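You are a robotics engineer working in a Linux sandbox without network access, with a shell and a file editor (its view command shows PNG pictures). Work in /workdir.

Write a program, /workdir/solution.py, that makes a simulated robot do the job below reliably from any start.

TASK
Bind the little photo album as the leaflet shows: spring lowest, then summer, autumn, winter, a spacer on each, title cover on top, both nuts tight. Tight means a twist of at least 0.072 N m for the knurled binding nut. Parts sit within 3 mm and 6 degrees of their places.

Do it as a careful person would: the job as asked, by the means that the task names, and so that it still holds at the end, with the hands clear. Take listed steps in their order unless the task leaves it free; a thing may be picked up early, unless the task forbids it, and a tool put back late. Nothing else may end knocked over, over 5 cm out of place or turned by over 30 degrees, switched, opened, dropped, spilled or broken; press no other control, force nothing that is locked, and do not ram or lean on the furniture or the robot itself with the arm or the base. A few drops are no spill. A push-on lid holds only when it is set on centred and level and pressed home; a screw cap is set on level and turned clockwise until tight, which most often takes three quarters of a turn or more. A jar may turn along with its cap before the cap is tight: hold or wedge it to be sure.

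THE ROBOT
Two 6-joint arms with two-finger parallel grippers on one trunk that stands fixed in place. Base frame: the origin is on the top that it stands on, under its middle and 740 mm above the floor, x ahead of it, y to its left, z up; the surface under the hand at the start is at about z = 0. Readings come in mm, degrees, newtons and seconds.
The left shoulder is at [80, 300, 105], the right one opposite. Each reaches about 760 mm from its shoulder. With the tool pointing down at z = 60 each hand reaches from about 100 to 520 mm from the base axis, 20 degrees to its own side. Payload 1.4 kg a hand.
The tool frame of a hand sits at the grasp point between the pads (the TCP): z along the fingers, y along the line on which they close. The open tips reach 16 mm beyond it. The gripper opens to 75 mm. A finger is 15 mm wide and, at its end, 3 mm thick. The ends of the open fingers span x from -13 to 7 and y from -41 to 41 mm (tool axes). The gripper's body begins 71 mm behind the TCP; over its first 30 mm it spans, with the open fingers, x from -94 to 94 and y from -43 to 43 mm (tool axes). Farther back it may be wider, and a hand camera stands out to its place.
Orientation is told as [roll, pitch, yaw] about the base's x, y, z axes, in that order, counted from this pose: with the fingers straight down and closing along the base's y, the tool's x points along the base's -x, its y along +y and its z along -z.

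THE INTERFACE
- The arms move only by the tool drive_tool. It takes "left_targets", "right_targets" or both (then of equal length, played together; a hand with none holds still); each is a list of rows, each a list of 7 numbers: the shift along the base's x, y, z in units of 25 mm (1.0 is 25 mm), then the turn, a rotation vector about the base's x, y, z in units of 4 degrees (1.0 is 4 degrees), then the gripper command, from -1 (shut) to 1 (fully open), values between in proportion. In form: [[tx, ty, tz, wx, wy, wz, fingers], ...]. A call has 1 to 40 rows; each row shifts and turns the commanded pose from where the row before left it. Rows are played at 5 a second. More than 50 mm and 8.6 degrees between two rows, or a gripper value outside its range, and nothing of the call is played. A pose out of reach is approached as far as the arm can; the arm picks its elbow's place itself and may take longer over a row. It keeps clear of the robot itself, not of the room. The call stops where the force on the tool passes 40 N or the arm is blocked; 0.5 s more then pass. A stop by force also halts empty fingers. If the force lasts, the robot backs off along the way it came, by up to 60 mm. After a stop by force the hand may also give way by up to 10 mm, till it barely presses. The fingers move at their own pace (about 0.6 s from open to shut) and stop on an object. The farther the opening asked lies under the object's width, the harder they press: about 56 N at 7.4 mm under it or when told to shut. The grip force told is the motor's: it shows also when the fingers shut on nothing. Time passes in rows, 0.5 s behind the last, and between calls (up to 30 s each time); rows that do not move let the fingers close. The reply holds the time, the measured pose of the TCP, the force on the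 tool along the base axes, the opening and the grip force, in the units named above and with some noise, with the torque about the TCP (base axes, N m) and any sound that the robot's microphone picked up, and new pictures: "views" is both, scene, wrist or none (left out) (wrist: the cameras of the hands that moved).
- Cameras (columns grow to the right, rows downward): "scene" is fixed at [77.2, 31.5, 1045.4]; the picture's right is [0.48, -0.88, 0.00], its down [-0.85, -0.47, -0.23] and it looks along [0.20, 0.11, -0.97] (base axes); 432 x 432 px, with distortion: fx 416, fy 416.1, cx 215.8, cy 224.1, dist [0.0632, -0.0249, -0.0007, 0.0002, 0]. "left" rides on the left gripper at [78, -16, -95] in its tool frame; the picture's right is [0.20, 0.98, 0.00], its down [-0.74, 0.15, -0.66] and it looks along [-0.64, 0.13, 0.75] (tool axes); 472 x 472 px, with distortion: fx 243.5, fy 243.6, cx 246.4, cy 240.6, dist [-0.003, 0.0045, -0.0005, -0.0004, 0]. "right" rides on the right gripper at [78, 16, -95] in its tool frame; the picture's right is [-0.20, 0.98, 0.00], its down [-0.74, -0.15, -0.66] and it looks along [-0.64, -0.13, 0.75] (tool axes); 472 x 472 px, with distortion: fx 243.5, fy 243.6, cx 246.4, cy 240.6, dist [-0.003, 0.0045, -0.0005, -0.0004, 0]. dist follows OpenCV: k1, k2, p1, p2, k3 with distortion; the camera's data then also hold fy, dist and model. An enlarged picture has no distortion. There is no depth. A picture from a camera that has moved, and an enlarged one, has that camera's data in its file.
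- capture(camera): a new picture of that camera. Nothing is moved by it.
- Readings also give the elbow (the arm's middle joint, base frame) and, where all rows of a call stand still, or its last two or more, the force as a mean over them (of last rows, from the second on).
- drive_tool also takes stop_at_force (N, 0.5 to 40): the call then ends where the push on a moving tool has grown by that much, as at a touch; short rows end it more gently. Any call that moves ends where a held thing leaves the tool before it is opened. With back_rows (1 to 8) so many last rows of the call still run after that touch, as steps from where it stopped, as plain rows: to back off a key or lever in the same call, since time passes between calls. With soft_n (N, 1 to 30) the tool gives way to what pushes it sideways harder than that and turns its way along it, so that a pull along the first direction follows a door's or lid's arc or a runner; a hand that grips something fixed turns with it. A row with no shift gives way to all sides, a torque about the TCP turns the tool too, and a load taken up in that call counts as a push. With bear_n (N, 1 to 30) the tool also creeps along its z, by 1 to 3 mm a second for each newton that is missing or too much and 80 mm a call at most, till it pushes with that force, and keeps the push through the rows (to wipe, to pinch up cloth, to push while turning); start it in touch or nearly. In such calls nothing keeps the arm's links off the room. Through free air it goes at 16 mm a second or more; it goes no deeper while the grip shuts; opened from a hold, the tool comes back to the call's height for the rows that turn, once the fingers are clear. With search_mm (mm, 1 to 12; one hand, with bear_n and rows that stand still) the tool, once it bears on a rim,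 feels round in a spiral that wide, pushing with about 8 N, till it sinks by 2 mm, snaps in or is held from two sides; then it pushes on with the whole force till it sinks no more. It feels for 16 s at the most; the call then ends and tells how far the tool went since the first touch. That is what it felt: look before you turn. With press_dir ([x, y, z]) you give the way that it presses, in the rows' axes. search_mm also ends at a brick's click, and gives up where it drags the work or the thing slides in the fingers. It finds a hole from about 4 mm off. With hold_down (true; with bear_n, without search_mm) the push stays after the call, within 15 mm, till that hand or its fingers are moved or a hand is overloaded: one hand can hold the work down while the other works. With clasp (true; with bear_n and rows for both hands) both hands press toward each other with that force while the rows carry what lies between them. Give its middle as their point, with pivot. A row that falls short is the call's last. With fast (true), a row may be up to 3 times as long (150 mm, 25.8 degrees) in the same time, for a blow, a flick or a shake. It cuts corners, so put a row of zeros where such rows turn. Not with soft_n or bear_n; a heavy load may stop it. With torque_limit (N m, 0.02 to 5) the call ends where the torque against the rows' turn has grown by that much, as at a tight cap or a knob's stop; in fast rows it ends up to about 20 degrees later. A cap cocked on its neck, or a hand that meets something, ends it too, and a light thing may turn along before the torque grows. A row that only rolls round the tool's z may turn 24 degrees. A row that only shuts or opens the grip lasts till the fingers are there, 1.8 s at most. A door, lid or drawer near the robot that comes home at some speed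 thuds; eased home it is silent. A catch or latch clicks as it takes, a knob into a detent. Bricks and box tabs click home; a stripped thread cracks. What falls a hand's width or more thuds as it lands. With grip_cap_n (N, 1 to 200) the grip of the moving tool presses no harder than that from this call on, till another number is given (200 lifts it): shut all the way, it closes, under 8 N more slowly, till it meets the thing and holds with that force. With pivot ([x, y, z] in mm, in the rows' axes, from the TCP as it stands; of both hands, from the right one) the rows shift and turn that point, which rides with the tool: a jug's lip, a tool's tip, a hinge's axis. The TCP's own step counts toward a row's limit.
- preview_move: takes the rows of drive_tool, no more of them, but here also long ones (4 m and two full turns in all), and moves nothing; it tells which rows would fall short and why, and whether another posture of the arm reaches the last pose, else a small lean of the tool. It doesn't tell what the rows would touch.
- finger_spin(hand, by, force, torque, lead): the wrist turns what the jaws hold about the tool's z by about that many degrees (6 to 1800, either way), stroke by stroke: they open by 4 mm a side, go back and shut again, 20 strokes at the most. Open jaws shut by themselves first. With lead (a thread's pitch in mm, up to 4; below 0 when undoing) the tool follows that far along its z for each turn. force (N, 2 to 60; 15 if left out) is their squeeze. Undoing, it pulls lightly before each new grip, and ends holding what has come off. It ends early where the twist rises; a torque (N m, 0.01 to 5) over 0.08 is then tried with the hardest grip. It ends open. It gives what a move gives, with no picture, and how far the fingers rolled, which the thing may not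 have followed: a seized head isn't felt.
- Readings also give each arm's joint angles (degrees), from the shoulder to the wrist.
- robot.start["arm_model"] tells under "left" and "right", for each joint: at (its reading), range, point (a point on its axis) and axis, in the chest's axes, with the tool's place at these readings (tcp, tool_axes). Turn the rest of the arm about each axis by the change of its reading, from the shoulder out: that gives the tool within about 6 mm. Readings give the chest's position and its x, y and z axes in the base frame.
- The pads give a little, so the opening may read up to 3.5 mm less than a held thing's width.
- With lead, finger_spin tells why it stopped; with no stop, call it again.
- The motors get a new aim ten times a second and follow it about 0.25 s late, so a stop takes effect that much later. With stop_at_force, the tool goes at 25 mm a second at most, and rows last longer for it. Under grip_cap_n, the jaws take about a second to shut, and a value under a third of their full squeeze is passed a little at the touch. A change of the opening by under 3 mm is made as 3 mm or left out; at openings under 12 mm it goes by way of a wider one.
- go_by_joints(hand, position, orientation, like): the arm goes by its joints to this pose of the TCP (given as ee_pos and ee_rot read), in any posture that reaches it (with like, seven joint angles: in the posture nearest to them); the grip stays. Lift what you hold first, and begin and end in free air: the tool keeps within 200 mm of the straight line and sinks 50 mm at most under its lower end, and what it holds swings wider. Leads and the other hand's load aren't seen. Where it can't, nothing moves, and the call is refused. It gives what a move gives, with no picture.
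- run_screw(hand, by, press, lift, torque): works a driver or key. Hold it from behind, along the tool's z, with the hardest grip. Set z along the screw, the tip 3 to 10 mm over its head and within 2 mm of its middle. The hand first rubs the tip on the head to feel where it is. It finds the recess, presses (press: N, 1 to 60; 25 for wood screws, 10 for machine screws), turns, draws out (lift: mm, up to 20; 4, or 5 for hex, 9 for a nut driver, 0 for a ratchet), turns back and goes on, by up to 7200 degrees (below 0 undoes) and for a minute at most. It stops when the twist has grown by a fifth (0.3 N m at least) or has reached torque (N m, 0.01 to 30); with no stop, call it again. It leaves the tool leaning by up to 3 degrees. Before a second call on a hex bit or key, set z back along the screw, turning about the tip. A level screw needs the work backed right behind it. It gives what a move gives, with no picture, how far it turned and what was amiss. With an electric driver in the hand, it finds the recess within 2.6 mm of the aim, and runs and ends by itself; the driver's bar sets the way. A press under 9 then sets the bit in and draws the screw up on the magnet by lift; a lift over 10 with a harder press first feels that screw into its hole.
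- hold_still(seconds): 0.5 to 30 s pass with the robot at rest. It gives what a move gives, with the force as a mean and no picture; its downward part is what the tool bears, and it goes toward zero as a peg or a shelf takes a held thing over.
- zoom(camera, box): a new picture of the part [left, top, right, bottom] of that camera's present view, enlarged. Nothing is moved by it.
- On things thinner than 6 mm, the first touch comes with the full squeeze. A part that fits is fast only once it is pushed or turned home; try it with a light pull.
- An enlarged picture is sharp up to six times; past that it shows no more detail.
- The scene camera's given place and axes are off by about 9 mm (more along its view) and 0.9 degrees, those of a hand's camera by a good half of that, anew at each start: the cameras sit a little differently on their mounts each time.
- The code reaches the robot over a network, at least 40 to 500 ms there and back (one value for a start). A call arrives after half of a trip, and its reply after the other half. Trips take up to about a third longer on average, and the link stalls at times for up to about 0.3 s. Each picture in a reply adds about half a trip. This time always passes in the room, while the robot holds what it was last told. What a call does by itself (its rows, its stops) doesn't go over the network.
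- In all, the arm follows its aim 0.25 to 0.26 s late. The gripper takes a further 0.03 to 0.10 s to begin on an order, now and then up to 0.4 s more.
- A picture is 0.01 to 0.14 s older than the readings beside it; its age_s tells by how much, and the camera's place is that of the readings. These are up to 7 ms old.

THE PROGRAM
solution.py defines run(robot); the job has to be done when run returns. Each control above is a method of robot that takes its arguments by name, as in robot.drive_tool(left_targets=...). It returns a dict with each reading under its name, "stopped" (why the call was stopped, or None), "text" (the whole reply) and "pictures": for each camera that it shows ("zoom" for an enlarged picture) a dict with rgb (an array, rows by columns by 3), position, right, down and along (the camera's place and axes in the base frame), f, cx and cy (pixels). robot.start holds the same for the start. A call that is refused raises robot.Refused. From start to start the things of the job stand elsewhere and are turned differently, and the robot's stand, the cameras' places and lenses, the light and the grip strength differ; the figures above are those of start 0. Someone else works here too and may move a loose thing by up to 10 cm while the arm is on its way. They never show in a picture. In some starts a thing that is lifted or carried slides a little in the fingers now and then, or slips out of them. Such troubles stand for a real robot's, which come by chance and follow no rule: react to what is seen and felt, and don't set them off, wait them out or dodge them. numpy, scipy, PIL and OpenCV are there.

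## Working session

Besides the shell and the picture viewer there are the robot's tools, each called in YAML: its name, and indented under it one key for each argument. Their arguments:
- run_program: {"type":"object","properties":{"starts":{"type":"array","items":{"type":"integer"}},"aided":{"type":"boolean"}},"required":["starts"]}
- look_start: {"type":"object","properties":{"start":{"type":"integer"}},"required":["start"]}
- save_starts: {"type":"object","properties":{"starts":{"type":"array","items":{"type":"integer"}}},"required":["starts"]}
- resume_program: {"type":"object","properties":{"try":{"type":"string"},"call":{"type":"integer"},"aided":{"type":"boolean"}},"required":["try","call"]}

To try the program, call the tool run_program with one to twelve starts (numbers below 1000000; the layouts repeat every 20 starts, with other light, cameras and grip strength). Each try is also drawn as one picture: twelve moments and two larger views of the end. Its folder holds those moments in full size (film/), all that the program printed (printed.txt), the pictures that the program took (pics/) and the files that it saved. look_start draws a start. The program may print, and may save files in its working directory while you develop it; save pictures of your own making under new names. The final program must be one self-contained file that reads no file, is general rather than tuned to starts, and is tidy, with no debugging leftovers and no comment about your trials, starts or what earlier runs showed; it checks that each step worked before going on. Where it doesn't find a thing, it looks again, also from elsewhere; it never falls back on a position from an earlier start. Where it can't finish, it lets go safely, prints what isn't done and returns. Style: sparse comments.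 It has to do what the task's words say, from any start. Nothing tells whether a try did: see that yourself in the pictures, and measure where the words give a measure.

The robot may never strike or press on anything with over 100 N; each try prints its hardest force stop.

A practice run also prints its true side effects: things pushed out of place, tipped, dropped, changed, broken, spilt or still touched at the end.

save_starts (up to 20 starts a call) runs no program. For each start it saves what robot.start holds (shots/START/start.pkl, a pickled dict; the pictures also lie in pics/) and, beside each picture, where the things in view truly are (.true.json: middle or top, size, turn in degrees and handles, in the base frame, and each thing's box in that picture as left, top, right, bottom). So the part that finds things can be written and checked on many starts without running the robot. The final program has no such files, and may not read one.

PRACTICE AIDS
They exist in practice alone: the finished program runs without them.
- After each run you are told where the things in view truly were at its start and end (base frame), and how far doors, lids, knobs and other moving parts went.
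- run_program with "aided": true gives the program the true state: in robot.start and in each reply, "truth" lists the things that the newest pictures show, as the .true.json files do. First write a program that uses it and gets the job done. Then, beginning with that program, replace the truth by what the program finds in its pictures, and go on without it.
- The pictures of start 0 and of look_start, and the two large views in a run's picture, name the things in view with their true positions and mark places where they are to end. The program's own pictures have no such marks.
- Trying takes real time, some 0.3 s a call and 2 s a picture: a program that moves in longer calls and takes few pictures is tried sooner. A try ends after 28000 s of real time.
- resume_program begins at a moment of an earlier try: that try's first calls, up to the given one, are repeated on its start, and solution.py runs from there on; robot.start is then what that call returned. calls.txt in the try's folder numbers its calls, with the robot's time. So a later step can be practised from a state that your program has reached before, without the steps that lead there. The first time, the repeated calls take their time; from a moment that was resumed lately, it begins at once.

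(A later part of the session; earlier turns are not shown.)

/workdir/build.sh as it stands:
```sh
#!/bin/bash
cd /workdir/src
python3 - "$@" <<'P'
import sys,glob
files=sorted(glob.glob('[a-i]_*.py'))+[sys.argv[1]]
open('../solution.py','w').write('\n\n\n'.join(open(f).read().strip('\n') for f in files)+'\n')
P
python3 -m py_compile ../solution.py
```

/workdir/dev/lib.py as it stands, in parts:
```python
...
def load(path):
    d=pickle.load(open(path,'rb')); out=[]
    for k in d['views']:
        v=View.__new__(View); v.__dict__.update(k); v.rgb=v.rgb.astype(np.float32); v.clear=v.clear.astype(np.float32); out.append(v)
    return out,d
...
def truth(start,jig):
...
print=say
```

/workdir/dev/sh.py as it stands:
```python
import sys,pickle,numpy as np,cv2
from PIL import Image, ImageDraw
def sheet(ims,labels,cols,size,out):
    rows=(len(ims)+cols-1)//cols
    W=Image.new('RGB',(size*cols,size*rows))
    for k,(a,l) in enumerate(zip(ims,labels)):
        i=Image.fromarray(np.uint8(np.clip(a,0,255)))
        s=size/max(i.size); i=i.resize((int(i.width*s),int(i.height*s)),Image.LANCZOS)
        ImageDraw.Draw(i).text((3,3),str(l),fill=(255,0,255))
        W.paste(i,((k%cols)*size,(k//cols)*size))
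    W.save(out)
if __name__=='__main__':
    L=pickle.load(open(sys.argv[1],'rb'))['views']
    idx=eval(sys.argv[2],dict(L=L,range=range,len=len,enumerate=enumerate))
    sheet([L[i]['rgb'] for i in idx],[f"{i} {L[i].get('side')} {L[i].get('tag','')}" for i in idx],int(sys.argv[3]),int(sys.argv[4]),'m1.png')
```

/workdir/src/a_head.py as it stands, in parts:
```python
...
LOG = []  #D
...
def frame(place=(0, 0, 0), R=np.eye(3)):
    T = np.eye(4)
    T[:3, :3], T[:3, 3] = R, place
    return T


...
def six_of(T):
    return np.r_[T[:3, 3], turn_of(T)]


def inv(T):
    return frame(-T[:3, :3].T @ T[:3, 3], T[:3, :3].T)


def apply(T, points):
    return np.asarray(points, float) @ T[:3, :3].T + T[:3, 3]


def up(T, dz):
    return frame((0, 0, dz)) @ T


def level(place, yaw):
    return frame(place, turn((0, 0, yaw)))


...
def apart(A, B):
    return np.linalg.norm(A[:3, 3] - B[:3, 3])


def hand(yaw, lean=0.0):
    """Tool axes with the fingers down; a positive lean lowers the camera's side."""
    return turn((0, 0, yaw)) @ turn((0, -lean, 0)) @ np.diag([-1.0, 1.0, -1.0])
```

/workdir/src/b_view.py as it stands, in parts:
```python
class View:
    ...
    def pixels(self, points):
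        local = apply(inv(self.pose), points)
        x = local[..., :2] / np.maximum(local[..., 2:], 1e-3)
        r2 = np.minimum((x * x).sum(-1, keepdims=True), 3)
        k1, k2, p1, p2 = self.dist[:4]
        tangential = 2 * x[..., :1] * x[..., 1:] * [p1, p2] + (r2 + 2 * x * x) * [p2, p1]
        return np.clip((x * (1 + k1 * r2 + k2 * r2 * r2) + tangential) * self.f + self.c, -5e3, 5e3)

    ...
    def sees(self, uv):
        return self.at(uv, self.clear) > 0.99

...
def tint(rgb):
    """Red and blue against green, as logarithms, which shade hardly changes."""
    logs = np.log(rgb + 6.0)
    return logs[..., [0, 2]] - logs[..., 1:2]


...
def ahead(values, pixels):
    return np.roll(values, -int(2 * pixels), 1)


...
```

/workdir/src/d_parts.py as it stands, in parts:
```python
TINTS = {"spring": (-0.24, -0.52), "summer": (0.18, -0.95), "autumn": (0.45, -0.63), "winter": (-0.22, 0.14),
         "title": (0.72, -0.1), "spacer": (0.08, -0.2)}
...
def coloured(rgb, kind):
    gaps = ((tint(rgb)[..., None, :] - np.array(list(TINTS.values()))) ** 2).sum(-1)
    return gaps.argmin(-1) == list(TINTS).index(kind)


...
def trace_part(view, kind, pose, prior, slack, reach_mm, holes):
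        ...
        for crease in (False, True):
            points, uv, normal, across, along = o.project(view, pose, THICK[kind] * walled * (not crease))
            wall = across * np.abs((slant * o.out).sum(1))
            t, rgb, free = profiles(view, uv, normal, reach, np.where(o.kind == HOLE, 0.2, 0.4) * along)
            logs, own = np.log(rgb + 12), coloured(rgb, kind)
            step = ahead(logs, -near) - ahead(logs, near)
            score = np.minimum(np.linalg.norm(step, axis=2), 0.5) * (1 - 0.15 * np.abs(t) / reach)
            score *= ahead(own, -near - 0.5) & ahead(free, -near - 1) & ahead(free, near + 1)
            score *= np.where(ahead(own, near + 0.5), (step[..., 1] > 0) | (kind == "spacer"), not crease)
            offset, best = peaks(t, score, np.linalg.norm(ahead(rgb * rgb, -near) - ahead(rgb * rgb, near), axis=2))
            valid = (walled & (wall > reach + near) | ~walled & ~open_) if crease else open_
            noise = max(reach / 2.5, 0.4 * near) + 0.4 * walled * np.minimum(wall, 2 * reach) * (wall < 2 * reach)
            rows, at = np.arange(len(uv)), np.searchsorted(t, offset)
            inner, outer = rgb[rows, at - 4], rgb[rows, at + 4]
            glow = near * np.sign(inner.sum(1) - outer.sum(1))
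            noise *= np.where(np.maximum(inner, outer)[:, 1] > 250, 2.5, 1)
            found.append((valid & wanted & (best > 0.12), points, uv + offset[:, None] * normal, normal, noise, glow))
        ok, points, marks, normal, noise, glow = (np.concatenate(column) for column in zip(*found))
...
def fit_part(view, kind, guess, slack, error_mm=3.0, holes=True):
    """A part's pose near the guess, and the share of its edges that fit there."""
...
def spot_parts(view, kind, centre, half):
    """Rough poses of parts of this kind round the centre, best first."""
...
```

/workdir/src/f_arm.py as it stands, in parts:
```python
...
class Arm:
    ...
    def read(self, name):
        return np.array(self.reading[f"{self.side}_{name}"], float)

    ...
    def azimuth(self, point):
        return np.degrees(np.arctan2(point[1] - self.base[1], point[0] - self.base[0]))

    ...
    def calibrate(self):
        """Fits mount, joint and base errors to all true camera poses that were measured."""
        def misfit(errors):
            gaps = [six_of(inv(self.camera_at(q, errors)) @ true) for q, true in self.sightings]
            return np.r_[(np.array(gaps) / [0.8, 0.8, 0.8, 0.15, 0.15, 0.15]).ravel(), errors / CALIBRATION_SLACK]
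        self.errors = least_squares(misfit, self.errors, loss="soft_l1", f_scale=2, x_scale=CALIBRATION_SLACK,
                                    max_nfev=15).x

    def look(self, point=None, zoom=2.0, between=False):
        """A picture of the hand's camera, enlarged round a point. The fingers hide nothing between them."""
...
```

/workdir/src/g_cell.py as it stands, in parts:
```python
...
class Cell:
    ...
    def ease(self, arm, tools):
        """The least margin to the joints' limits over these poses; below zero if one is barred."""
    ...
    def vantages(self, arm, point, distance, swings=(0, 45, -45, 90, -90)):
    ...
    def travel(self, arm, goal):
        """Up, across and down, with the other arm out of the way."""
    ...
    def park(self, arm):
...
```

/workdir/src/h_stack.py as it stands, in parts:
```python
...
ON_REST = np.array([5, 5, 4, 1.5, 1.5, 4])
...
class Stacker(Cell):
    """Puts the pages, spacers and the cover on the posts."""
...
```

```bash
cd /workdir && cat src/h_stack.py src/t_run.py; cat dev/lib.py dev/mk.py
```

```text
PART_GRIP_N = 18
ON_REST = np.array([5, 5, 4, 1.5, 1.5, 4])
IN_HAND = np.array([2, 4, 3, 6, 3, 3])


class Lost(Exception):
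    """The thing is not where it was taken to be; near is where to look first."""

    def __init__(self, near):
        self.near = near[:3, 3]


class Stacker(Cell):
    """Puts the pages, spacers and the cover on the posts."""

    def seat(self, layer, jig=None):
        return (self.jig if jig is None else jig) @ frame((0, 0, COVER_Z + sum(THICK[kind] for kind in ORDER[:layer + 1])))

    def plan_grip(self, kind, part, layer):
        """The arm and the tool's pose on the part that reach both its place and the posts."""
        options = []
        for arm, yaw, lean, back in itertools.product(self.arms, (-90, 90), (0, 8, 15, 22, 30, -8, -15, -22),
                                                      (0,) if kind == "spacer" else (0, 20, 40, 60)):
            cost = 0.25 * abs(lean) + 0.3 * back
            if options and cost - 12 > min(options)[0]:
                continue
            grip = frame((0, -back, -THICK[kind] / 2), hand(yaw, lean)) @ frame((0, 0, 3.5))
            ends = [part @ grip, self.seat(layer) @ grip]
            margin = self.ease(arm, ends + [up(end, SAFE_Z + 5 - end[2, 3]) for end in ends])
            if margin > 3:
                options.append((cost - min(margin, 12), len(options), arm, grip, (yaw, lean, back, margin)))
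        if not options:
            raise Failed(f"the {kind} is out of reach")
        print("plan", kind, min(options)[2].side, min(options)[4])  #D
        return min(options)[2:4]

    def refit(self, view, kind, part):
        pose, share = fit_part(view, kind, part, ON_REST, 5)
        print("   refit", view.n, view.info, six_of(inv(part) @ pose))  #D
        if share > 0.65:
            return pose
        for pose in self.scan(view, kind, part[:3, 3], 110):
            if apart(pose, part) < 20:
                flipped = kind == "spacer" and abs(wrap(yaw_of(pose) - yaw_of(part))) > 90
                return pose @ level((0, 0, 0), 180 * flipped)
        raise Lost(part)

    def pick(self, arm, kind, part, grip):
        """Takes the part by its long edges; gives its pose in the tool's frame."""
        arm.grip = 0.9
        self.travel(arm, up(part @ grip, 35))
        part = self.refit(arm.look(), kind, part)
        arm.move(up(part @ grip, 10), 8)
        for _ in range(4):
            part = self.refit(arm.look(part[:3, 3], between=True), kind, part)
            error = six_of(inv(part) @ arm.tool() @ inv(grip))
            print("   grip error", error)  #D
            if (np.abs(error) < [1.5, 2, 0.9, 2, 1.5, 1.5]).all():
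                break
            if np.linalg.norm(error[:2]) > 4:
                arm.settle(up(part @ grip, 10), 2)
            arm.settle(part @ grip, 0.9)
        width = arm.fingers(0, PART_GRIP_N)
        held = inv(arm.tool()) @ part
        print("   width", width, arm.read("grip_force"))  #D
        if abs(width - 2 * HALF_WIDTH + 1) > 3:
            raise Lost(part)
        arm.move(up(arm.tool(), 25), 6)
        return self.in_hand(arm, kind, held)

    def in_hand(self, arm, kind, held, holes=True):
        view = arm.look((arm.tool() @ held)[:3, 3], between=True)
        for error_mm in (2, 5):
            pose, share = fit_part(view, kind, view.tool @ held, IN_HAND * error_mm / 4, error_mm, holes)
            print("   in hand", view.n, view.info, six_of(inv(view.tool @ held) @ pose))  #D
            if share > 0.65:
                return inv(view.tool) @ pose
        raise Lost(view.tool)

    def track_jig(self, view, jig):
        for reaches in ((3, 2, 1.5), (8, 5, 3, 2, 1.5)):
            seen = fit_jig(view, jig, reaches)
            print("   jig", view.n, view.info, None if seen is None else six_of(inv(jig) @ seen))  #D
            if seen is not None:
                return seen
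        raise Failed("the jig is out of sight")

    def observe(self, arm, kind, held, jig):
        holes = (inv(jig) @ arm.tool() @ held)[2, 3] > POST_Z + THICK[kind] + 0.5
        held, view = self.in_hand(arm, kind, held, bool(holes)), arm.look()
        view.hide(apply(view.tool @ held, corners(kind, 2)))
        jig = self.track_jig(view, jig)
        offset = six_of(inv(jig) @ view.tool @ held)
        print("   offset", offset, arm.read("force"))  #D
        return held, jig, offset

    def thread(self, arm, kind, held, layer):
        """Brings the holes over the posts and lowers the part on them."""
        jig, touch, tilt = self.jig, POST_Z + THICK[kind], np.zeros(2)

        def goal(z):
            return jig @ shift([0, 0, z, *np.clip(tilt, -1.5, 1.5), 0]) @ inv(held)

        self.travel(arm, goal(touch + 16))
        pushes = 0
        for _ in range(20):
            held, jig, offset = self.observe(arm, kind, held, jig)
            gap, tilt = offset[2] - touch, offset[3:5]
            miss = np.linalg.norm(offset[:2]) + abs(offset[5]) * 0.3
            if gap < -2.5 and miss < 2:
                break
            if gap > 6 or miss > 2.5 and gap > 1:
                arm.settle(goal(touch + 4), 1.2, 3)
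            elif pushes >= 4 or miss > 3:
                arm.move(up(arm.tool(), 12 + 2 * pushes), 6)
                pushes = 0
            elif gap > 1:
                arm.nudge(goal(touch - (1 if miss > 1.4 else 3.5)), 0.9)
            else:
                arm.nudge(goal(offset[2] - (1.5 if miss > 1.4 and gap > -1 else 3)), 1)
                pushes += 1
        else:
            raise Failed(f"the {kind} did not go on the posts")
        tips = apply(inv(held), [[6, 0, 0], [-6, 0, 0]])[:, 2].min()
        low = self.seat(layer)[2, 3] + max(0, -tips - THICK[kind]) + 0.5
        for _ in range(4):
            z = (inv(jig) @ arm.tool() @ held)[2, 3]
            if z < low + 1.2:
                break
            arm.nudge(goal(max(low, z - 14)), 0.9)
        self.observe(arm, kind, held, jig)  #D
        arm.fingers(68)
        arm.move(up(arm.tool(), POST_Z + 12 - arm.tool()[2, 3]), 8)
        jig = self.track_jig(arm.look(), jig)
        view = arm.look(self.seat(layer, jig)[:3, 3])
        pose, share = fit_part(view, kind, self.seat(layer, jig), IN_HAND, 3, False)
        print("   seated", view.n, view.info, six_of(inv(self.seat(layer, jig)) @ pose))  #D

    def stack(self, layer):
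        kind, near = ORDER[layer], None
        for _ in range(4):
            part = self.locate(kind, set(ORDER[layer:]), near)
            self.forget(kind, part)
            if kind == "spacer" and abs(wrap(yaw_of(part) - yaw_of(self.jig))) > 90:
                part = part @ level((0, 0, 0), 180)
            arm, grip = self.plan_grip(kind, part, layer)
            try:
                return self.thread(arm, kind, self.pick(arm, kind, part, grip), layer)
            except Lost as lost:
                print("LOST", kind)  #D
                near = lost.near
                arm.fingers(OPEN)
        raise Failed(f"the {kind} could not be put on")
def dump(**more):
    for v in LOG:
        v.rgb = v.rgb.astype(np.uint8); v.clear = v.clear.astype(np.uint8)
    pickle.dump(dict(views=[v.__dict__ for v in LOG], **more), open("log.pkl", "wb"))

def touch(b, arm):
    for lean, y in ((0, -100), (12, -100), (12, -60), (12, -160), (12, 20), (20, -160), (20, 20)):
        yaw = -90 * np.sign(arm.base[1]) if lean else arm.azimuth(apply(b.jig, (60, y, 0)))
        g = b.jig @ frame((60, y, MAT_Z + 8), hand(yaw, lean))
        if b.ease(arm, [g, up(g, 70)]) > 3: break
    else: return
    arm.fingers(20)
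    b.travel(arm, up(g, 10)); arm.settle(g)
    for k in range(6):
        arm.drive([[0, 0, -3, 0, 0, 0], np.zeros(6), np.zeros(6)])
        if k >= 2:
            v = arm.look(); j = fit_jig(v, b.jig, (8, 5, 3, 2, 1.5))
            if j is not None: print("touch", arm.side, lean, apply(inv(j) @ v.tool, [[5, 11, 0], [5, -11, 0], [-5, 11, 0], [-5, -11, 0]])[:, 2].min().round(2), arm.read("force"))
    arm.move(up(arm.tool(), 40)); arm.fingers(OPEN)

def run(robot):
    b = Stacker(robot)
    try:
        b.park(b.arms[1])
        for arm in b.arms:
            b.calibrate(arm)
            touch(b, arm)
        for layer in range(9):
            b.stack(layer)
    finally:
        dump(jig=b.jig)
import sys,os,pickle,json,glob,numpy as np,cv2
sys.path.insert(0,'/workdir/dev')
from sh import sheet
SRC=sorted(f for f in glob.glob('/workdir/src/[a-i]_*.py'))
__name__="lib"
for f in SRC: exec(compile(open(f).read(),f,'exec'),globals())
def load(path):
    d=pickle.load(open(path,'rb')); out=[]
    for k in d['views']:
        v=View.__new__(View); v.__dict__.update(k); v.rgb=v.rgb.astype(np.float32); v.clear=v.clear.astype(np.float32); out.append(v)
    return out,d
NAMES={'green album page':'spring','yellow album page':'summer','orange album page':'autumn','blue album page':'winter','title cover':'title','spacer strip':'spacer','knurled binding nut':'nut'}
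def truth(start,jig):
    things=json.load(open(f'/workdir/shots/{start%20}/pics/000_scene.true.json'))['things']
    c=[t for t in things if t['name']=='back cover'][0]['centre']
    W=jig@inv(level((c[0],c[1]+63,0),0)); out=[]
    for t in things:
        n=NAMES.get(t['name'])
        if n is None: continue
        if n=='nut': out.append((n,W@level(t['centre'],t['yaw']),t)); continue
        T=level((*t['centre'][:2],20),t['yaw']+90)
        if n=='spacer': T=level((*t['centre'][:2],20),t['yaw']+90)
        else: T=T@frame((0,63,0))
        out.append((n,W@T,t))
    return out
COLS=[(255,0,0),(0,160,0),(0,0,255),(255,140,0),(160,0,200),(0,170,170),(0,0,0),(120,120,120)]
def plot(Y,size=400):
    Y=np.array(Y,float); Y=Y.reshape(len(Y),-1); im=np.full((size,size,3),255,np.uint8); lo,hi=Y.min(),Y.max()
    for j in range(Y.shape[1]):
        p=np.c_[np.linspace(10,size-10,len(Y)),size-15-(Y[:,j]-lo)/(hi-lo+1e-9)*(size-30)].astype(np.int32)
        cv2.polylines(im,[p],False,COLS[j%8],1,cv2.LINE_AA)
        for a in p: cv2.circle(im,tuple(a),1,COLS[j%8],-1)
    cv2.putText(im,f'{hi:.2f}',(size-70,14),0,.45,(0,0,0)); cv2.putText(im,f'{lo:.2f}',(size-70,size-3),0,.45,(0,0,0))
    return im
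print=say
from lib import *
V,d=load(sys.argv[1]); idx=eval(sys.argv[2]); size=int(sys.argv[4]); ims=[]
box=eval(sys.argv[5]) if len(sys.argv)>5 else (0,0,472,472)
for i in idx:
    v=V[i]; im=255*(v.rgb/255)**.8; im=im*(0.75+0.25*v.clear[...,None]); s=size/(box[2]-box[0])
    im=cv2.resize(im[box[1]:box[3],box[0]:box[2]],None,fx=s,fy=s,interpolation=cv2.INTER_CUBIC)
    for name,c in (('marks',(0,255,0)),('pmarks',(0,255,255)),('bad',(255,0,0))):
        for m in getattr(v,name,[]): cv2.circle(im,tuple(int(a) for a in (m+.5-box[:2])*s),1,c,-1)
    ims.append(im)
sheet(ims,idx,int(sys.argv[3]),size,'m1.png')
```

```bash
cd /workdir && tail -60 runs/014_start2/trace.txt | cut -c1-170
```

```text
   refit 90 ([1.0, 0.98, 0.95], 0.24) [-1.57 -0.55 -0.37 -0.31 -0.55  0.19]
   refit 91 ([1.0, 0.98, 0.97], 0.2) [-0.11  0.05  0.1   0.58 -0.64 -0.34]
   grip error [ 1.02  0.98 11.74 -0.29  0.74  0.32]
      settle [ 0.85  0.93 11.74] [-0.32  0.73  0.32]
      settle [-1.87  0.08 -1.64] [-0.37  0.68  0.39]
      settle [-0.79  0.05 -2.06] [-0.25  0.39  0.35]
      settle [-0.62  0.06 -1.31] [ 0.09 -0.19  0.06]
      settle [-0.52  0.06 -1.01] [ 0.09 -0.19  0.06]
   refit 92 ([0.99, 0.86, 1.0], 0.27) [ 0.4  -0.92  0.31 -0.09  0.27  0.15]
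   grip error [ 0.83  0.27 -0.17  0.16 -0.69 -0.2 ]
   width 55.7 16.0
   in hand 93 ([0.64, 1.0, 0.76], 0.16) [ 1.    0.82 -0.44 -1.44 -0.27 -0.59]
   in hand 94 ([0.92, 1.0, 0.93], 0.2) [-0.03 -0.2   0.15 -0.31  0.05  0.18]
   jig 95 ([166, 153], [58, 16], 0.98, 0.1) [-0.28  1.19  0.62  0.2  -0.06  0.05]
   offset [ 0.76 -2.17 61.73 -0.28 -0.29  0.23] [1.8 1.6 1.1]
      settle [ 0.83 -2.18 12.72] [-0.   -0.    0.23]
      settle [-0.61  0.12  4.15] [-0.09 -0.   -0.14]
      settle [0.57 0.95 0.95] [-0.08 -0.   -0.14]
   in hand 96 ([0.87, 1.0, 0.88], 0.2) [ 0.03  0.27 -0.22  0.53 -0.49 -0.45]
   jig 97 ([162, 151], [56, 13], 0.99, 0.11) [ 0.24 -0.33 -0.01  0.02  0.02 -0.09]
   offset [ 1.25  0.24 47.85  0.12 -0.83 -0.56] [-0.4  0.   0.9]
   in hand 98 ([0.9, 1.0], 0.13) [-0.03 -0.05  0.08 -0.16  0.09  0.06]
   jig 99 ([150, 144], [55, 15], 0.98, 0.11) [-0.18 -0.33 -0.05  0.01 -0.02  0.01]
   offset [ 0.31 -0.72 44.37 -0.1  -0.65 -0.2 ] [ 0.9 -0.6  0.3]
   in hand 100 ([0.84, 1.0], 0.12) [-0.01  0.01 -0.02 -0.08  0.13  0.07]
   jig 101 ([152, 143], [55, 20], 0.98, 0.11) [-0.14  0.75 -0.17  0.01  0.01  0.05]
   offset [ 0.82 -0.13 43.48 -0.04 -0.7  -0.13] [ 0.1 -0.6  1.1]
   in hand 102 ([0.84, 1.0], 0.13) [ 0.   -0.01  0.01 -0.01  0.02  0.03]
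   jig 103 ([145, 140], [54, 30], 0.98, 0.12) [-0.42 -0.26  0.21 -0.02  0.    0.01]
   offset [-0.09  0.29 40.09  0.09 -0.69 -0.01] [0.3 1.  0.4]
   in hand 104 ([0.72, 0.83], 0.16) [ 0.    1.55 -0.62 -4.01  0.48  0.49]
   jig 105 ([142, 133], [47, 27], 0.97, 0.11) [ 0.69 -0.76 -0.07 -0.01 -0.01 -0.17]
   offset [-0.1   2.18 22.49 -3.93 -0.2   0.6 ] [-0.4  0.6  0.2]
   jig 106 ([166, 169], [54, 49], 0.96, 0.13) [ 0.9  -0.62  0.13 -0.04 -0.01 -0.13]
   seated 107 ([1.0, 0.86], 0.14) [-0.14  0.04  0.7   0.24  0.01  0.27]
plan autumn right (90, 0, 0, np.float64(11.916654659342015))
   refit 108 ([0.96, 1.0, 0.99], 0.12) [-2.04 -2.75  0.4  -1.88 -0.61  0.67]
   refit 109 ([0.82, 0.27, 0.99], 0.1) [-0.26  1.81  0.26  1.88 -0.89 -0.08]
LOST autumn
   found autumn 110 [ 128.34 -254.27   18.41   -0.46    1.05   -2.31] 3.02 ([0.91, 1.0, 0.99], 0.11)
   found spacer 110 [117.35 -93.32  15.83  -0.94   0.16  -0.17] 3.01 ([1.0, 1.0, 0.96], 0.18)
   found spacer 110 [ 116.47 -152.45   17.35    0.11    1.15    0.01] 2.97 ([1.0, 1.0, 0.91], 0.08)
plan autumn right (90, 0, 0, np.float64(12.094947406290515))
   refit 111 ([0.96, 0.99, 0.99], 0.12) [-1.04  1.05  0.85 -1.44 -0.9   0.42]
   refit 112 ([0.84, 0.32, 0.53], 0.16) [-0.    1.6  -0.29  1.47  0.13 -0.26]
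LOST autumn
   found autumn 113 [ 128.99 -254.35   17.56   -0.72    0.62   -2.39] 3.14 ([0.92, 1.0, 0.97], 0.13)
   found spacer 113 [116.98 -93.04  16.05  -0.97   0.22  -0.01] 3.06 ([1.0, 1.0, 0.95], 0.17)
   found spacer 113 [ 115.94 -152.24   17.87    0.02    1.19    0.02] 3.03 ([1.0, 1.0, 0.91], 0.07)
plan autumn right (90, 0, 0, np.float64(12.683245384197448))
   refit 114 ([0.96, 1.0, 0.99], 0.13) [-1.66  1.09  1.53 -1.58 -0.4   0.53]
   refit 115 ([0.84, 0.38, 0.57], 0.1) [-0.17  1.86 -0.14  1.78 -0.03 -0.22]
LOST autumn
   found autumn 116 [ 128.72 -255.13   17.95   -0.47    0.56   -2.28] 3.21 ([0.92, 1.0, 0.98], 0.13)
   found spacer 116 [ 116.51 -153.11   17.32    0.06    1.19   -0.12] 3.05 ([1.0, 1.0, 0.87], 0.07)
   found spacer 116 [117.09 -94.12  16.21  -0.87   0.12  -0.22] 2.98 ([1.0, 1.0, 0.97], 0.18)
plan autumn right (90, 0, 0, np.float64(12.751870655828455))
   refit 117 ([0.99, 1.0, 0.99], 0.1) [-1.46  1.79  1.38 -1.45 -0.39  0.42]
   refit 118 ([0.84, 0.39, 0.45], 0.13) [-0.04  3.16 -0.64  1.28 -1.08 -0.27]
LOST autumn
```

```bash
cd /workdir/dev && python3 mk.py ../runs/014_start2/log.pkl "[108,109,112,115]" 2 600
```

```text
(no output)
```

View /workdir/dev/m1.png

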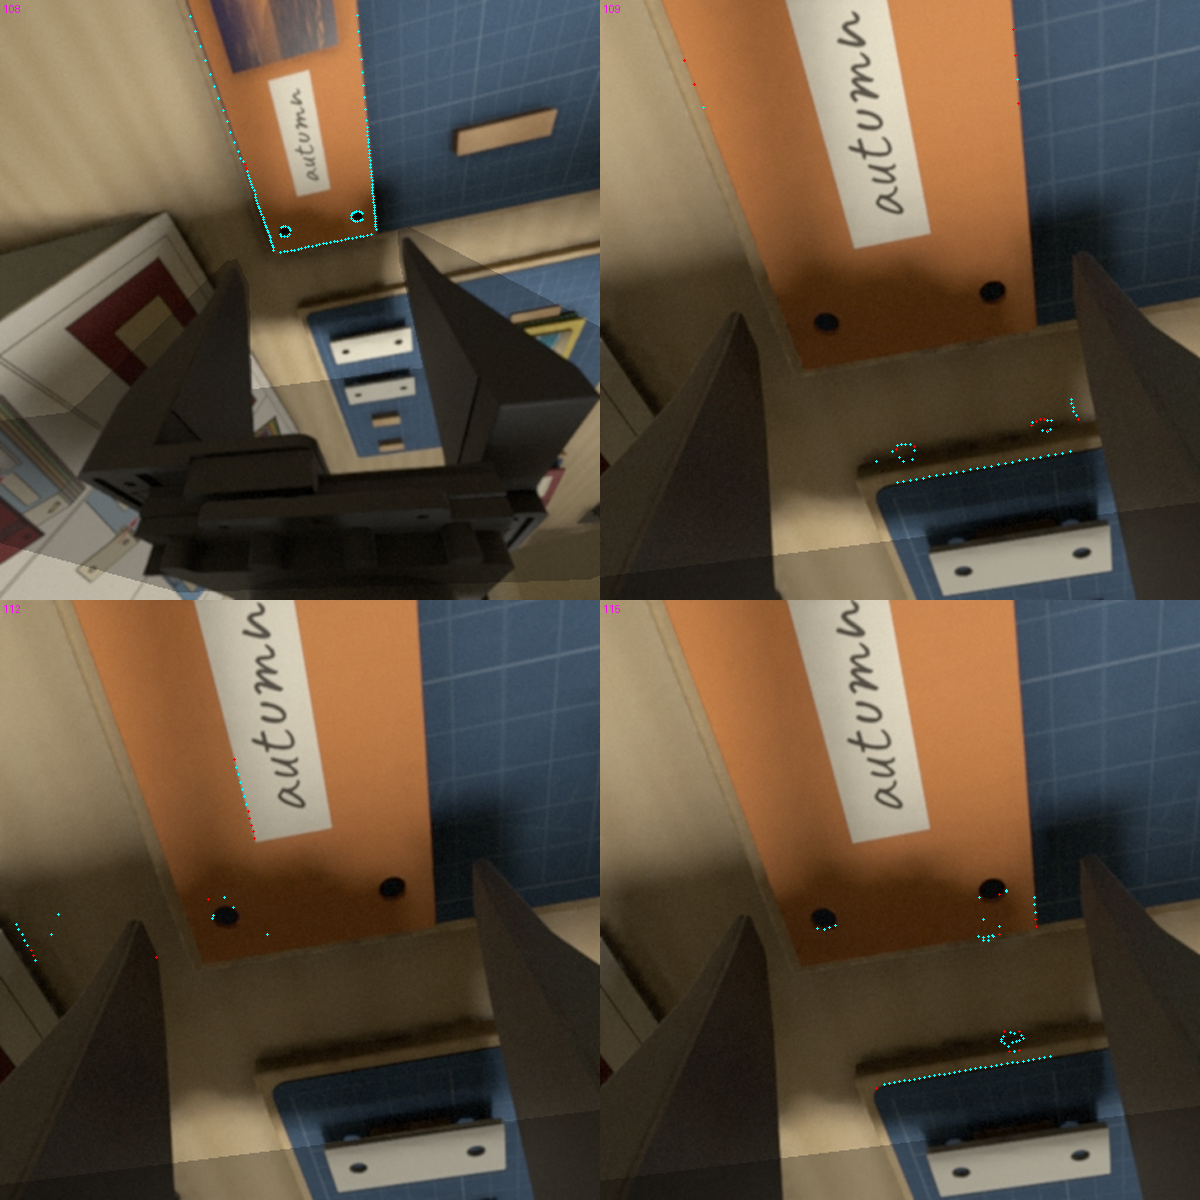

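```bash
cd /workdir/dev && cat > t.py <<'E'
from lib import *
V,d=load('../runs/014_start2/log.pkl')
v=V[109]
for y in range(240,300,3):
    c=v.rgb[y,238:248].mean(0); print(y,c.round(0),tint(c).round(2),[k for k in TINTS if coloured(c,k)])
for p in ((100,240),(60,60),(340,340),(100,400)):
    c=v.rgb[p[0]-3:p[0]+3,p[1]-3:p[1]+3].mean((0,1)); print(p,c.round(0),tint(c).round(2),[k for k in TINTS if coloured(c,k)])
E
python3 t.py
```

```text
240 [50. 24.  5.] [ 0.64 -0.99] ['autumn']
243 [51. 24.  5.] [ 0.63 -1.02] ['autumn']
246 [50. 24.  4.] [ 0.64 -1.05] ['autumn']
249 [50. 24.  5.] [ 0.62 -0.96] ['autumn']
252 [48. 23.  4.] [ 0.64 -1.03] ['autumn']
255 [49. 23.  4.] [ 0.64 -1.04] ['autumn']
258 [48. 22.  4.] [ 0.66 -1.  ] ['autumn']
261 [49. 24.  5.] [ 0.62 -0.98] ['autumn']
264 [48. 22.  4.] [ 0.65 -1.02] ['autumn']
267 [50. 24.  6.] [ 0.64 -0.95] ['autumn']
270 [50. 23.  6.] [ 0.65 -0.92] ['autumn']
273 [51. 24.  6.] [ 0.63 -0.89] ['autumn']
276 [49. 28. 11.] [ 0.47 -0.72] ['autumn']
279 [52. 39. 22.] [ 0.25 -0.48] ['autumn']
282 [48. 37. 21.] [ 0.23 -0.46] ['autumn']
285 [47. 37. 20.] [ 0.22 -0.49] ['autumn']
288 [46. 36. 20.] [ 0.21 -0.5 ] ['autumn']
291 [47. 36. 20.] [ 0.24 -0.48] ['autumn']
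294 [48. 37. 21.] [ 0.23 -0.47] ['autumn']
297 [49. 38. 22.] [ 0.22 -0.47] ['autumn']
(100, 240) [217. 205. 178.] [ 0.05 -0.13] ['spacer']
(60, 60) [151. 125.  85.] [ 0.18 -0.36] ['spacer']
(340, 340) [23. 16.  6.] [ 0.28 -0.6 ] ['autumn']
(100, 400) [46. 62. 80.] [-0.27  0.23] ['winter']
```

```bash
cd /workdir && python3 - <<'E'
import re
p='src/d_parts.py'; s=open(p).read()
s=s.replace('''            score *= np.where(ahead(own, near + 0.5), (step[..., 1] > 0) | (kind == "spacer"), not crease)
''','''            alike = ahead(own, near + 0.5) & (np.ptp(step, axis=2) < 0.22)
            score *= np.where(alike, (step[..., 1] > 0) | (kind == "spacer"), not crease)
''')
open(p,'w').write(s)
E
cd dev && cat > t.py <<'E'
from lib import *
V,d=load('../runs/014_start2/log.pkl')
for a,b in ((108,109),(111,112),(114,115),(117,118)):
    g=[p for n,p,t in truth(2,d['jig']) if n=='autumn'][0]
    g=spot_parts(V[a],'autumn',g[:3,3],40)[0][1]
    p,s=fit_part(V[a],'autumn',g,ON_REST,5); p2,s2=fit_part(V[b],'autumn',p,ON_REST,5)
    print(V[a].info,V[b].info,six_of(inv(p)@p2))
for s in range(20):
    th=json.load(open(f'/workdir/shots/{s}/pics/000_scene.true.json'))['things']
    c=[t for t in th if t['name']=='back cover'][0]['centre']
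    print(s,round(c[1]),[([round(x) for x in t['centre']],[round(x) for x in t['size']]) for t in th if 'nut' in t['name']])
E
python3 t.py
```

```text
([0.96, 1.0, 0.99], 0.1) ([0.98, 0.97, 0.98], 0.14) [-0.22  1.76  0.21  1.84 -0.69 -0.1 ]
([0.97, 0.99, 0.99], 0.12) ([1.0, 1.0, 0.96], 0.12) [-0.04  0.46 -0.31  1.53 -0.21 -0.3 ]
([0.97, 1.0, 0.99], 0.13) ([1.0, 1.0, 0.96], 0.11) [-0.18  0.51 -0.07  1.86 -0.3  -0.27]
([0.99, 1.0, 0.99], 0.1) ([1.0, 0.99, 0.98], 0.13) [ 0.03  0.89 -0.36  1.5  -0.41 -0.33]
0 113 [([232, -114, 15], [14, 14, 12]), ([218, -219, 15], [14, 14, 12])]
1 -99 [([232, -435, 15], [14, 14, 12]), ([252, -328, 15], [14, 14, 12])]
2 -170 [([288, -513, 6], [14, 14, 12]), ([257, -469, 15], [14, 14, 12])]
3 -170 [([279, -500, 15], [14, 14, 12]), ([207, -506, 6], [14, 14, 12])]
4 184 [([216, -51, 15], [14, 14, 12]), ([253, -153, 15], [14, 14, 12])]
5 -99 [([209, -393, 6], [14, 14, 12])]
6 184 [([248, -4, 15], [14, 14, 12]), ([258, -99, 15], [14, 14, 12])]
7 -99 [([227, -302, 15], [14, 14, 12]), ([234, -422, 15], [14, 14, 12])]
8 184 [([277, -144, 15], [14, 14, 12]), ([208, 12, 6], [14, 14, 12])]
9 -170 [([263, -486, 15], [14, 14, 12]), ([233, -509, 6], [14, 14, 12])]
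10 -170 [([238, -439, 15], [14, 14, 12])]
11 184 [([211, -67, 15], [14, 14, 12]), ([211, -146, 15], [14, 14, 12])]
12 184 [([233, 5, 15], [14, 14, 12]), ([216, -123, 15], [14, 14, 12])]
13 -99 [([220, -289, 15], [14, 14, 12]), ([212, -410, 15], [14, 14, 12])]
14 -170 [([466, -508, 6], [14, 14, 12]), ([309, -512, 7], [14, 14, 12])]
15 -170 [([211, -347, 15], [14, 14, 12]), ([258, -501, 6], [14, 14, 12])]
16 -170 [([282, -509, 6], [14, 14, 12]), ([233, -385, 15], [14, 14, 12])]
17 -170 [([235, -454, 15], [14, 14, 12]), ([283, -498, 15], [14, 14, 12])]
18 -99 [([214, -293, 15], [14, 14, 12]), ([235, -425, 15], [14, 14, 12])]
19 184 [([268, -149, 15], [14, 14, 12]), ([211, 1, 15], [14, 14, 12])]
```

```bash
cd /workdir/dev && cat > t.py <<'E'
from lib import *
for s in (1,2,3,5,8,9,10,14,15,16):
    seen={}
    for f in glob.glob(f'/workdir/shots/{s}/pics/*.true.json'):
        for t in json.load(open(f))['things']:
            if 'nut' in t['name']: seen[tuple(t['centre'])]={k:v for k,v in t.items() if k not in('name','box','size')}
    print(s,list(seen.values()))
ims=[];lab=[]
for s in (2,5,4,0):
    V,d=load(f'../runs/006_start{s}/log.pkl')
    jig=d.get('jig')
    for n,p,t in truth(s,jig):
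        if n!='nut': continue
        c=[(apart(v.pose,p),i) for i,v in enumerate(V) if v.sees(v.pixels(p[None,:3,3])[None])[0,0]]
        for dist,i in sorted(c)[:3]:
            u,w=V[i].pixels(p[:3,3]).astype(int); im=cv2.getRectSubPix(V[i].rgb,(60,60),(float(u),float(w)))
            ims.append(cv2.resize(im,None,fx=4,fy=4,interpolation=cv2.INTER_CUBIC)); lab.append(f'{s}/{i} {dist:.0f}')
sheet(ims,lab,6,240,'m1.png')
E
python3 t.py
```

```text
1 [{'centre': [232.0, -435.0, 15.0], 'yaw': -84.0, 'tilt': 0, 'foot_top_z': [9.0, 21.0]}, {'centre': [252.0, -328.0, 15.0], 'yaw': -92.0, 'tilt': 0, 'foot_top_z': [9.0, 21.0]}]
2 [{'centre': [288.0, -513.0, 6.0], 'yaw': -5.0, 'tilt': 90, 'foot_top_z': [-3.0, 16.0]}, {'centre': [257.0, -469.0, 15.0], 'yaw': -58.0, 'tilt': 0, 'foot_top_z': [9.0, 21.0]}]
3 [{'centre': [279.0, -500.0, 15.0], 'yaw': 120.0, 'tilt': 0, 'foot_top_z': [9.0, 21.0]}, {'centre': [207.0, -506.0, 6.0], 'yaw': 92.0, 'tilt': 90, 'foot_top_z': [-3.0, 16.0]}]
5 [{'centre': [209.0, -393.0, 6.0], 'yaw': 87.0, 'tilt': 90, 'foot_top_z': [-3.0, 16.0]}]
8 [{'centre': [277.0, -144.0, 15.0], 'yaw': -23.0, 'tilt': 0, 'foot_top_z': [9.0, 21.0]}, {'centre': [208.0, 12.0, 6.0], 'yaw': 87.0, 'tilt': 90, 'foot_top_z': [-3.0, 16.0]}]
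9 [{'centre': [263.0, -486.0, 15.0], 'yaw': -29.0, 'tilt': 0, 'foot_top_z': [9.0, 21.0]}, {'centre': [233.0, -509.0, 6.0], 'yaw': 1.0, 'tilt': 90, 'foot_top_z': [-3.0, 16.0]}]
10 [{'centre': [238.0, -439.0, 15.0], 'yaw': -94.0, 'tilt': 0, 'foot_top_z': [9.0, 21.0]}]
14 [{'centre': [466.0, -508.0, 6.0], 'yaw': -36.0, 'tilt': 0, 'foot_top_z': [0.0, 12.0]}, {'centre': [309.0, -512.0, 7.0], 'yaw': -2.0, 'tilt': 90, 'foot_top_z': [-3.0, 16.0]}]
15 [{'centre': [211.0, -347.0, 15.0], 'yaw': -116.0, 'tilt': 0, 'foot_top_z': [9.0, 21.0]}, {'centre': [258.0, -501.0, 6.0], 'yaw': -61.0, 'tilt': 0, 'foot_top_z': [0.0, 12.0]}]
16 [{'centre': [282.0, -509.0, 6.0], 'yaw': 2.0, 'tilt': 90, 'foot_top_z': [-3.0, 16.0]}, {'centre': [233.0, -385.0, 15.0], 'yaw': -165.0, 'tilt': 0, 'foot_top_z': [9.0, 21.0]}]
```

View /workdir/dev/m1.png

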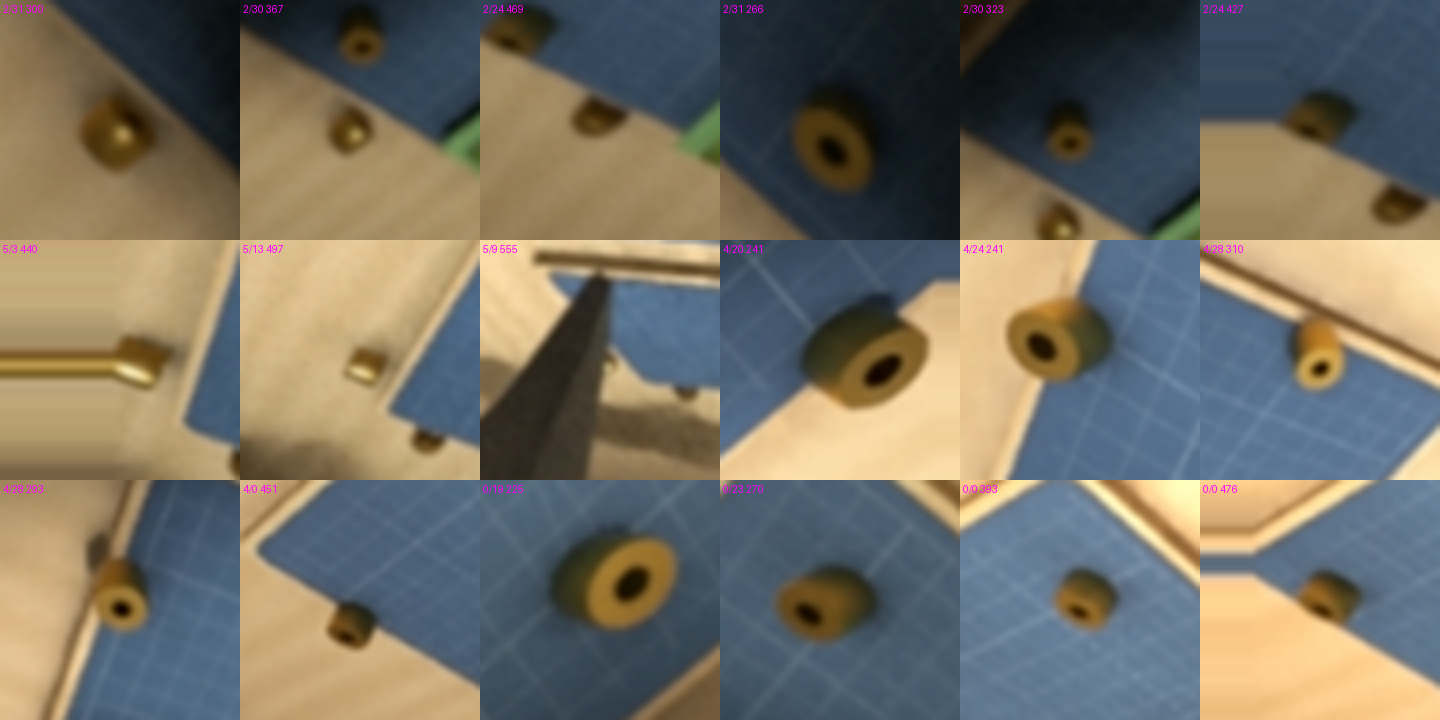

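```bash
cd /workdir && cat > src/t_nutdata.py <<'E'
def dump(**more):
    for v in LOG:
        v.rgb = v.rgb.astype(np.uint8); v.clear = v.clear.astype(np.uint8)
    pickle.dump(dict(views=[v.__dict__ for v in LOG], **more), open("log.pkl", "wb"))

class Spy:
    def __init__(self, robot):
        self.robot, self.start, self.things, self.Refused = robot, robot.start, {}, robot.Refused
        self.eat(robot.start)
    def eat(self, r):
        t = r.get("truth")
        if t is None: return
        def walk(t):
            if isinstance(t, dict) and "name" in t and "centre" in t: self.things[(t["name"], tuple(np.round(np.array(t["centre"]) / 5)))] = t
            elif isinstance(t, dict): [walk(x) for x in t.values()]
            elif isinstance(t, list): [walk(x) for x in t]
        walk(t)
    def __getattr__(self, name):
        def call(**k):
            r = getattr(self.robot, name)(**k); self.eat(r); return r
        return call

def run(robot):
    robot = Spy(robot)
    b = Stacker(robot); nuts = []
    try:
        b.park(b.arms[0])
        arm = b.arms[1]
        b.calibrate(arm)
        first = len(LOG)
        for spot in ((-60, -300), (-40, -400), (110, -340)):
            poses = b.vantages(arm, apply(b.jig, (*spot, 0)), 300)
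            if poses: b.travel(arm, poses[0]); arm.look().tag = "survey"
        c = [t for t in robot.things.values() if t["name"] == "back cover"][0]["centre"]
        W = b.jig @ inv(level((c[0], c[1] + 63, 0), 0))
        for t in list(robot.things.values()):
            if "nut" in t["name"]:
                p = apply(W, t["centre"]); nuts.append((p, t)); print(t)
                for yaw, lean, h in ((0, 0, 30), (60, 0, 30), (-60, 0, 30), (0, 20, 50), (90, 20, 50), (-90, 20, 50)):
                    g = frame(p + [0, 0, h], hand(arm.azimuth(p) + yaw, lean))
                    if b.ease(arm, [g, up(g, 80 - g[2, 3])]) > 3 and (t["tilt"] > 20 or yaw <= 0):
                        b.travel(arm, g); arm.look(p, 3).tag = len(nuts) - 1
    finally:
        dump(jig=b.jig, nuts=nuts)
E
./build.sh t_nutdata.py
```

```text
(no output)
```

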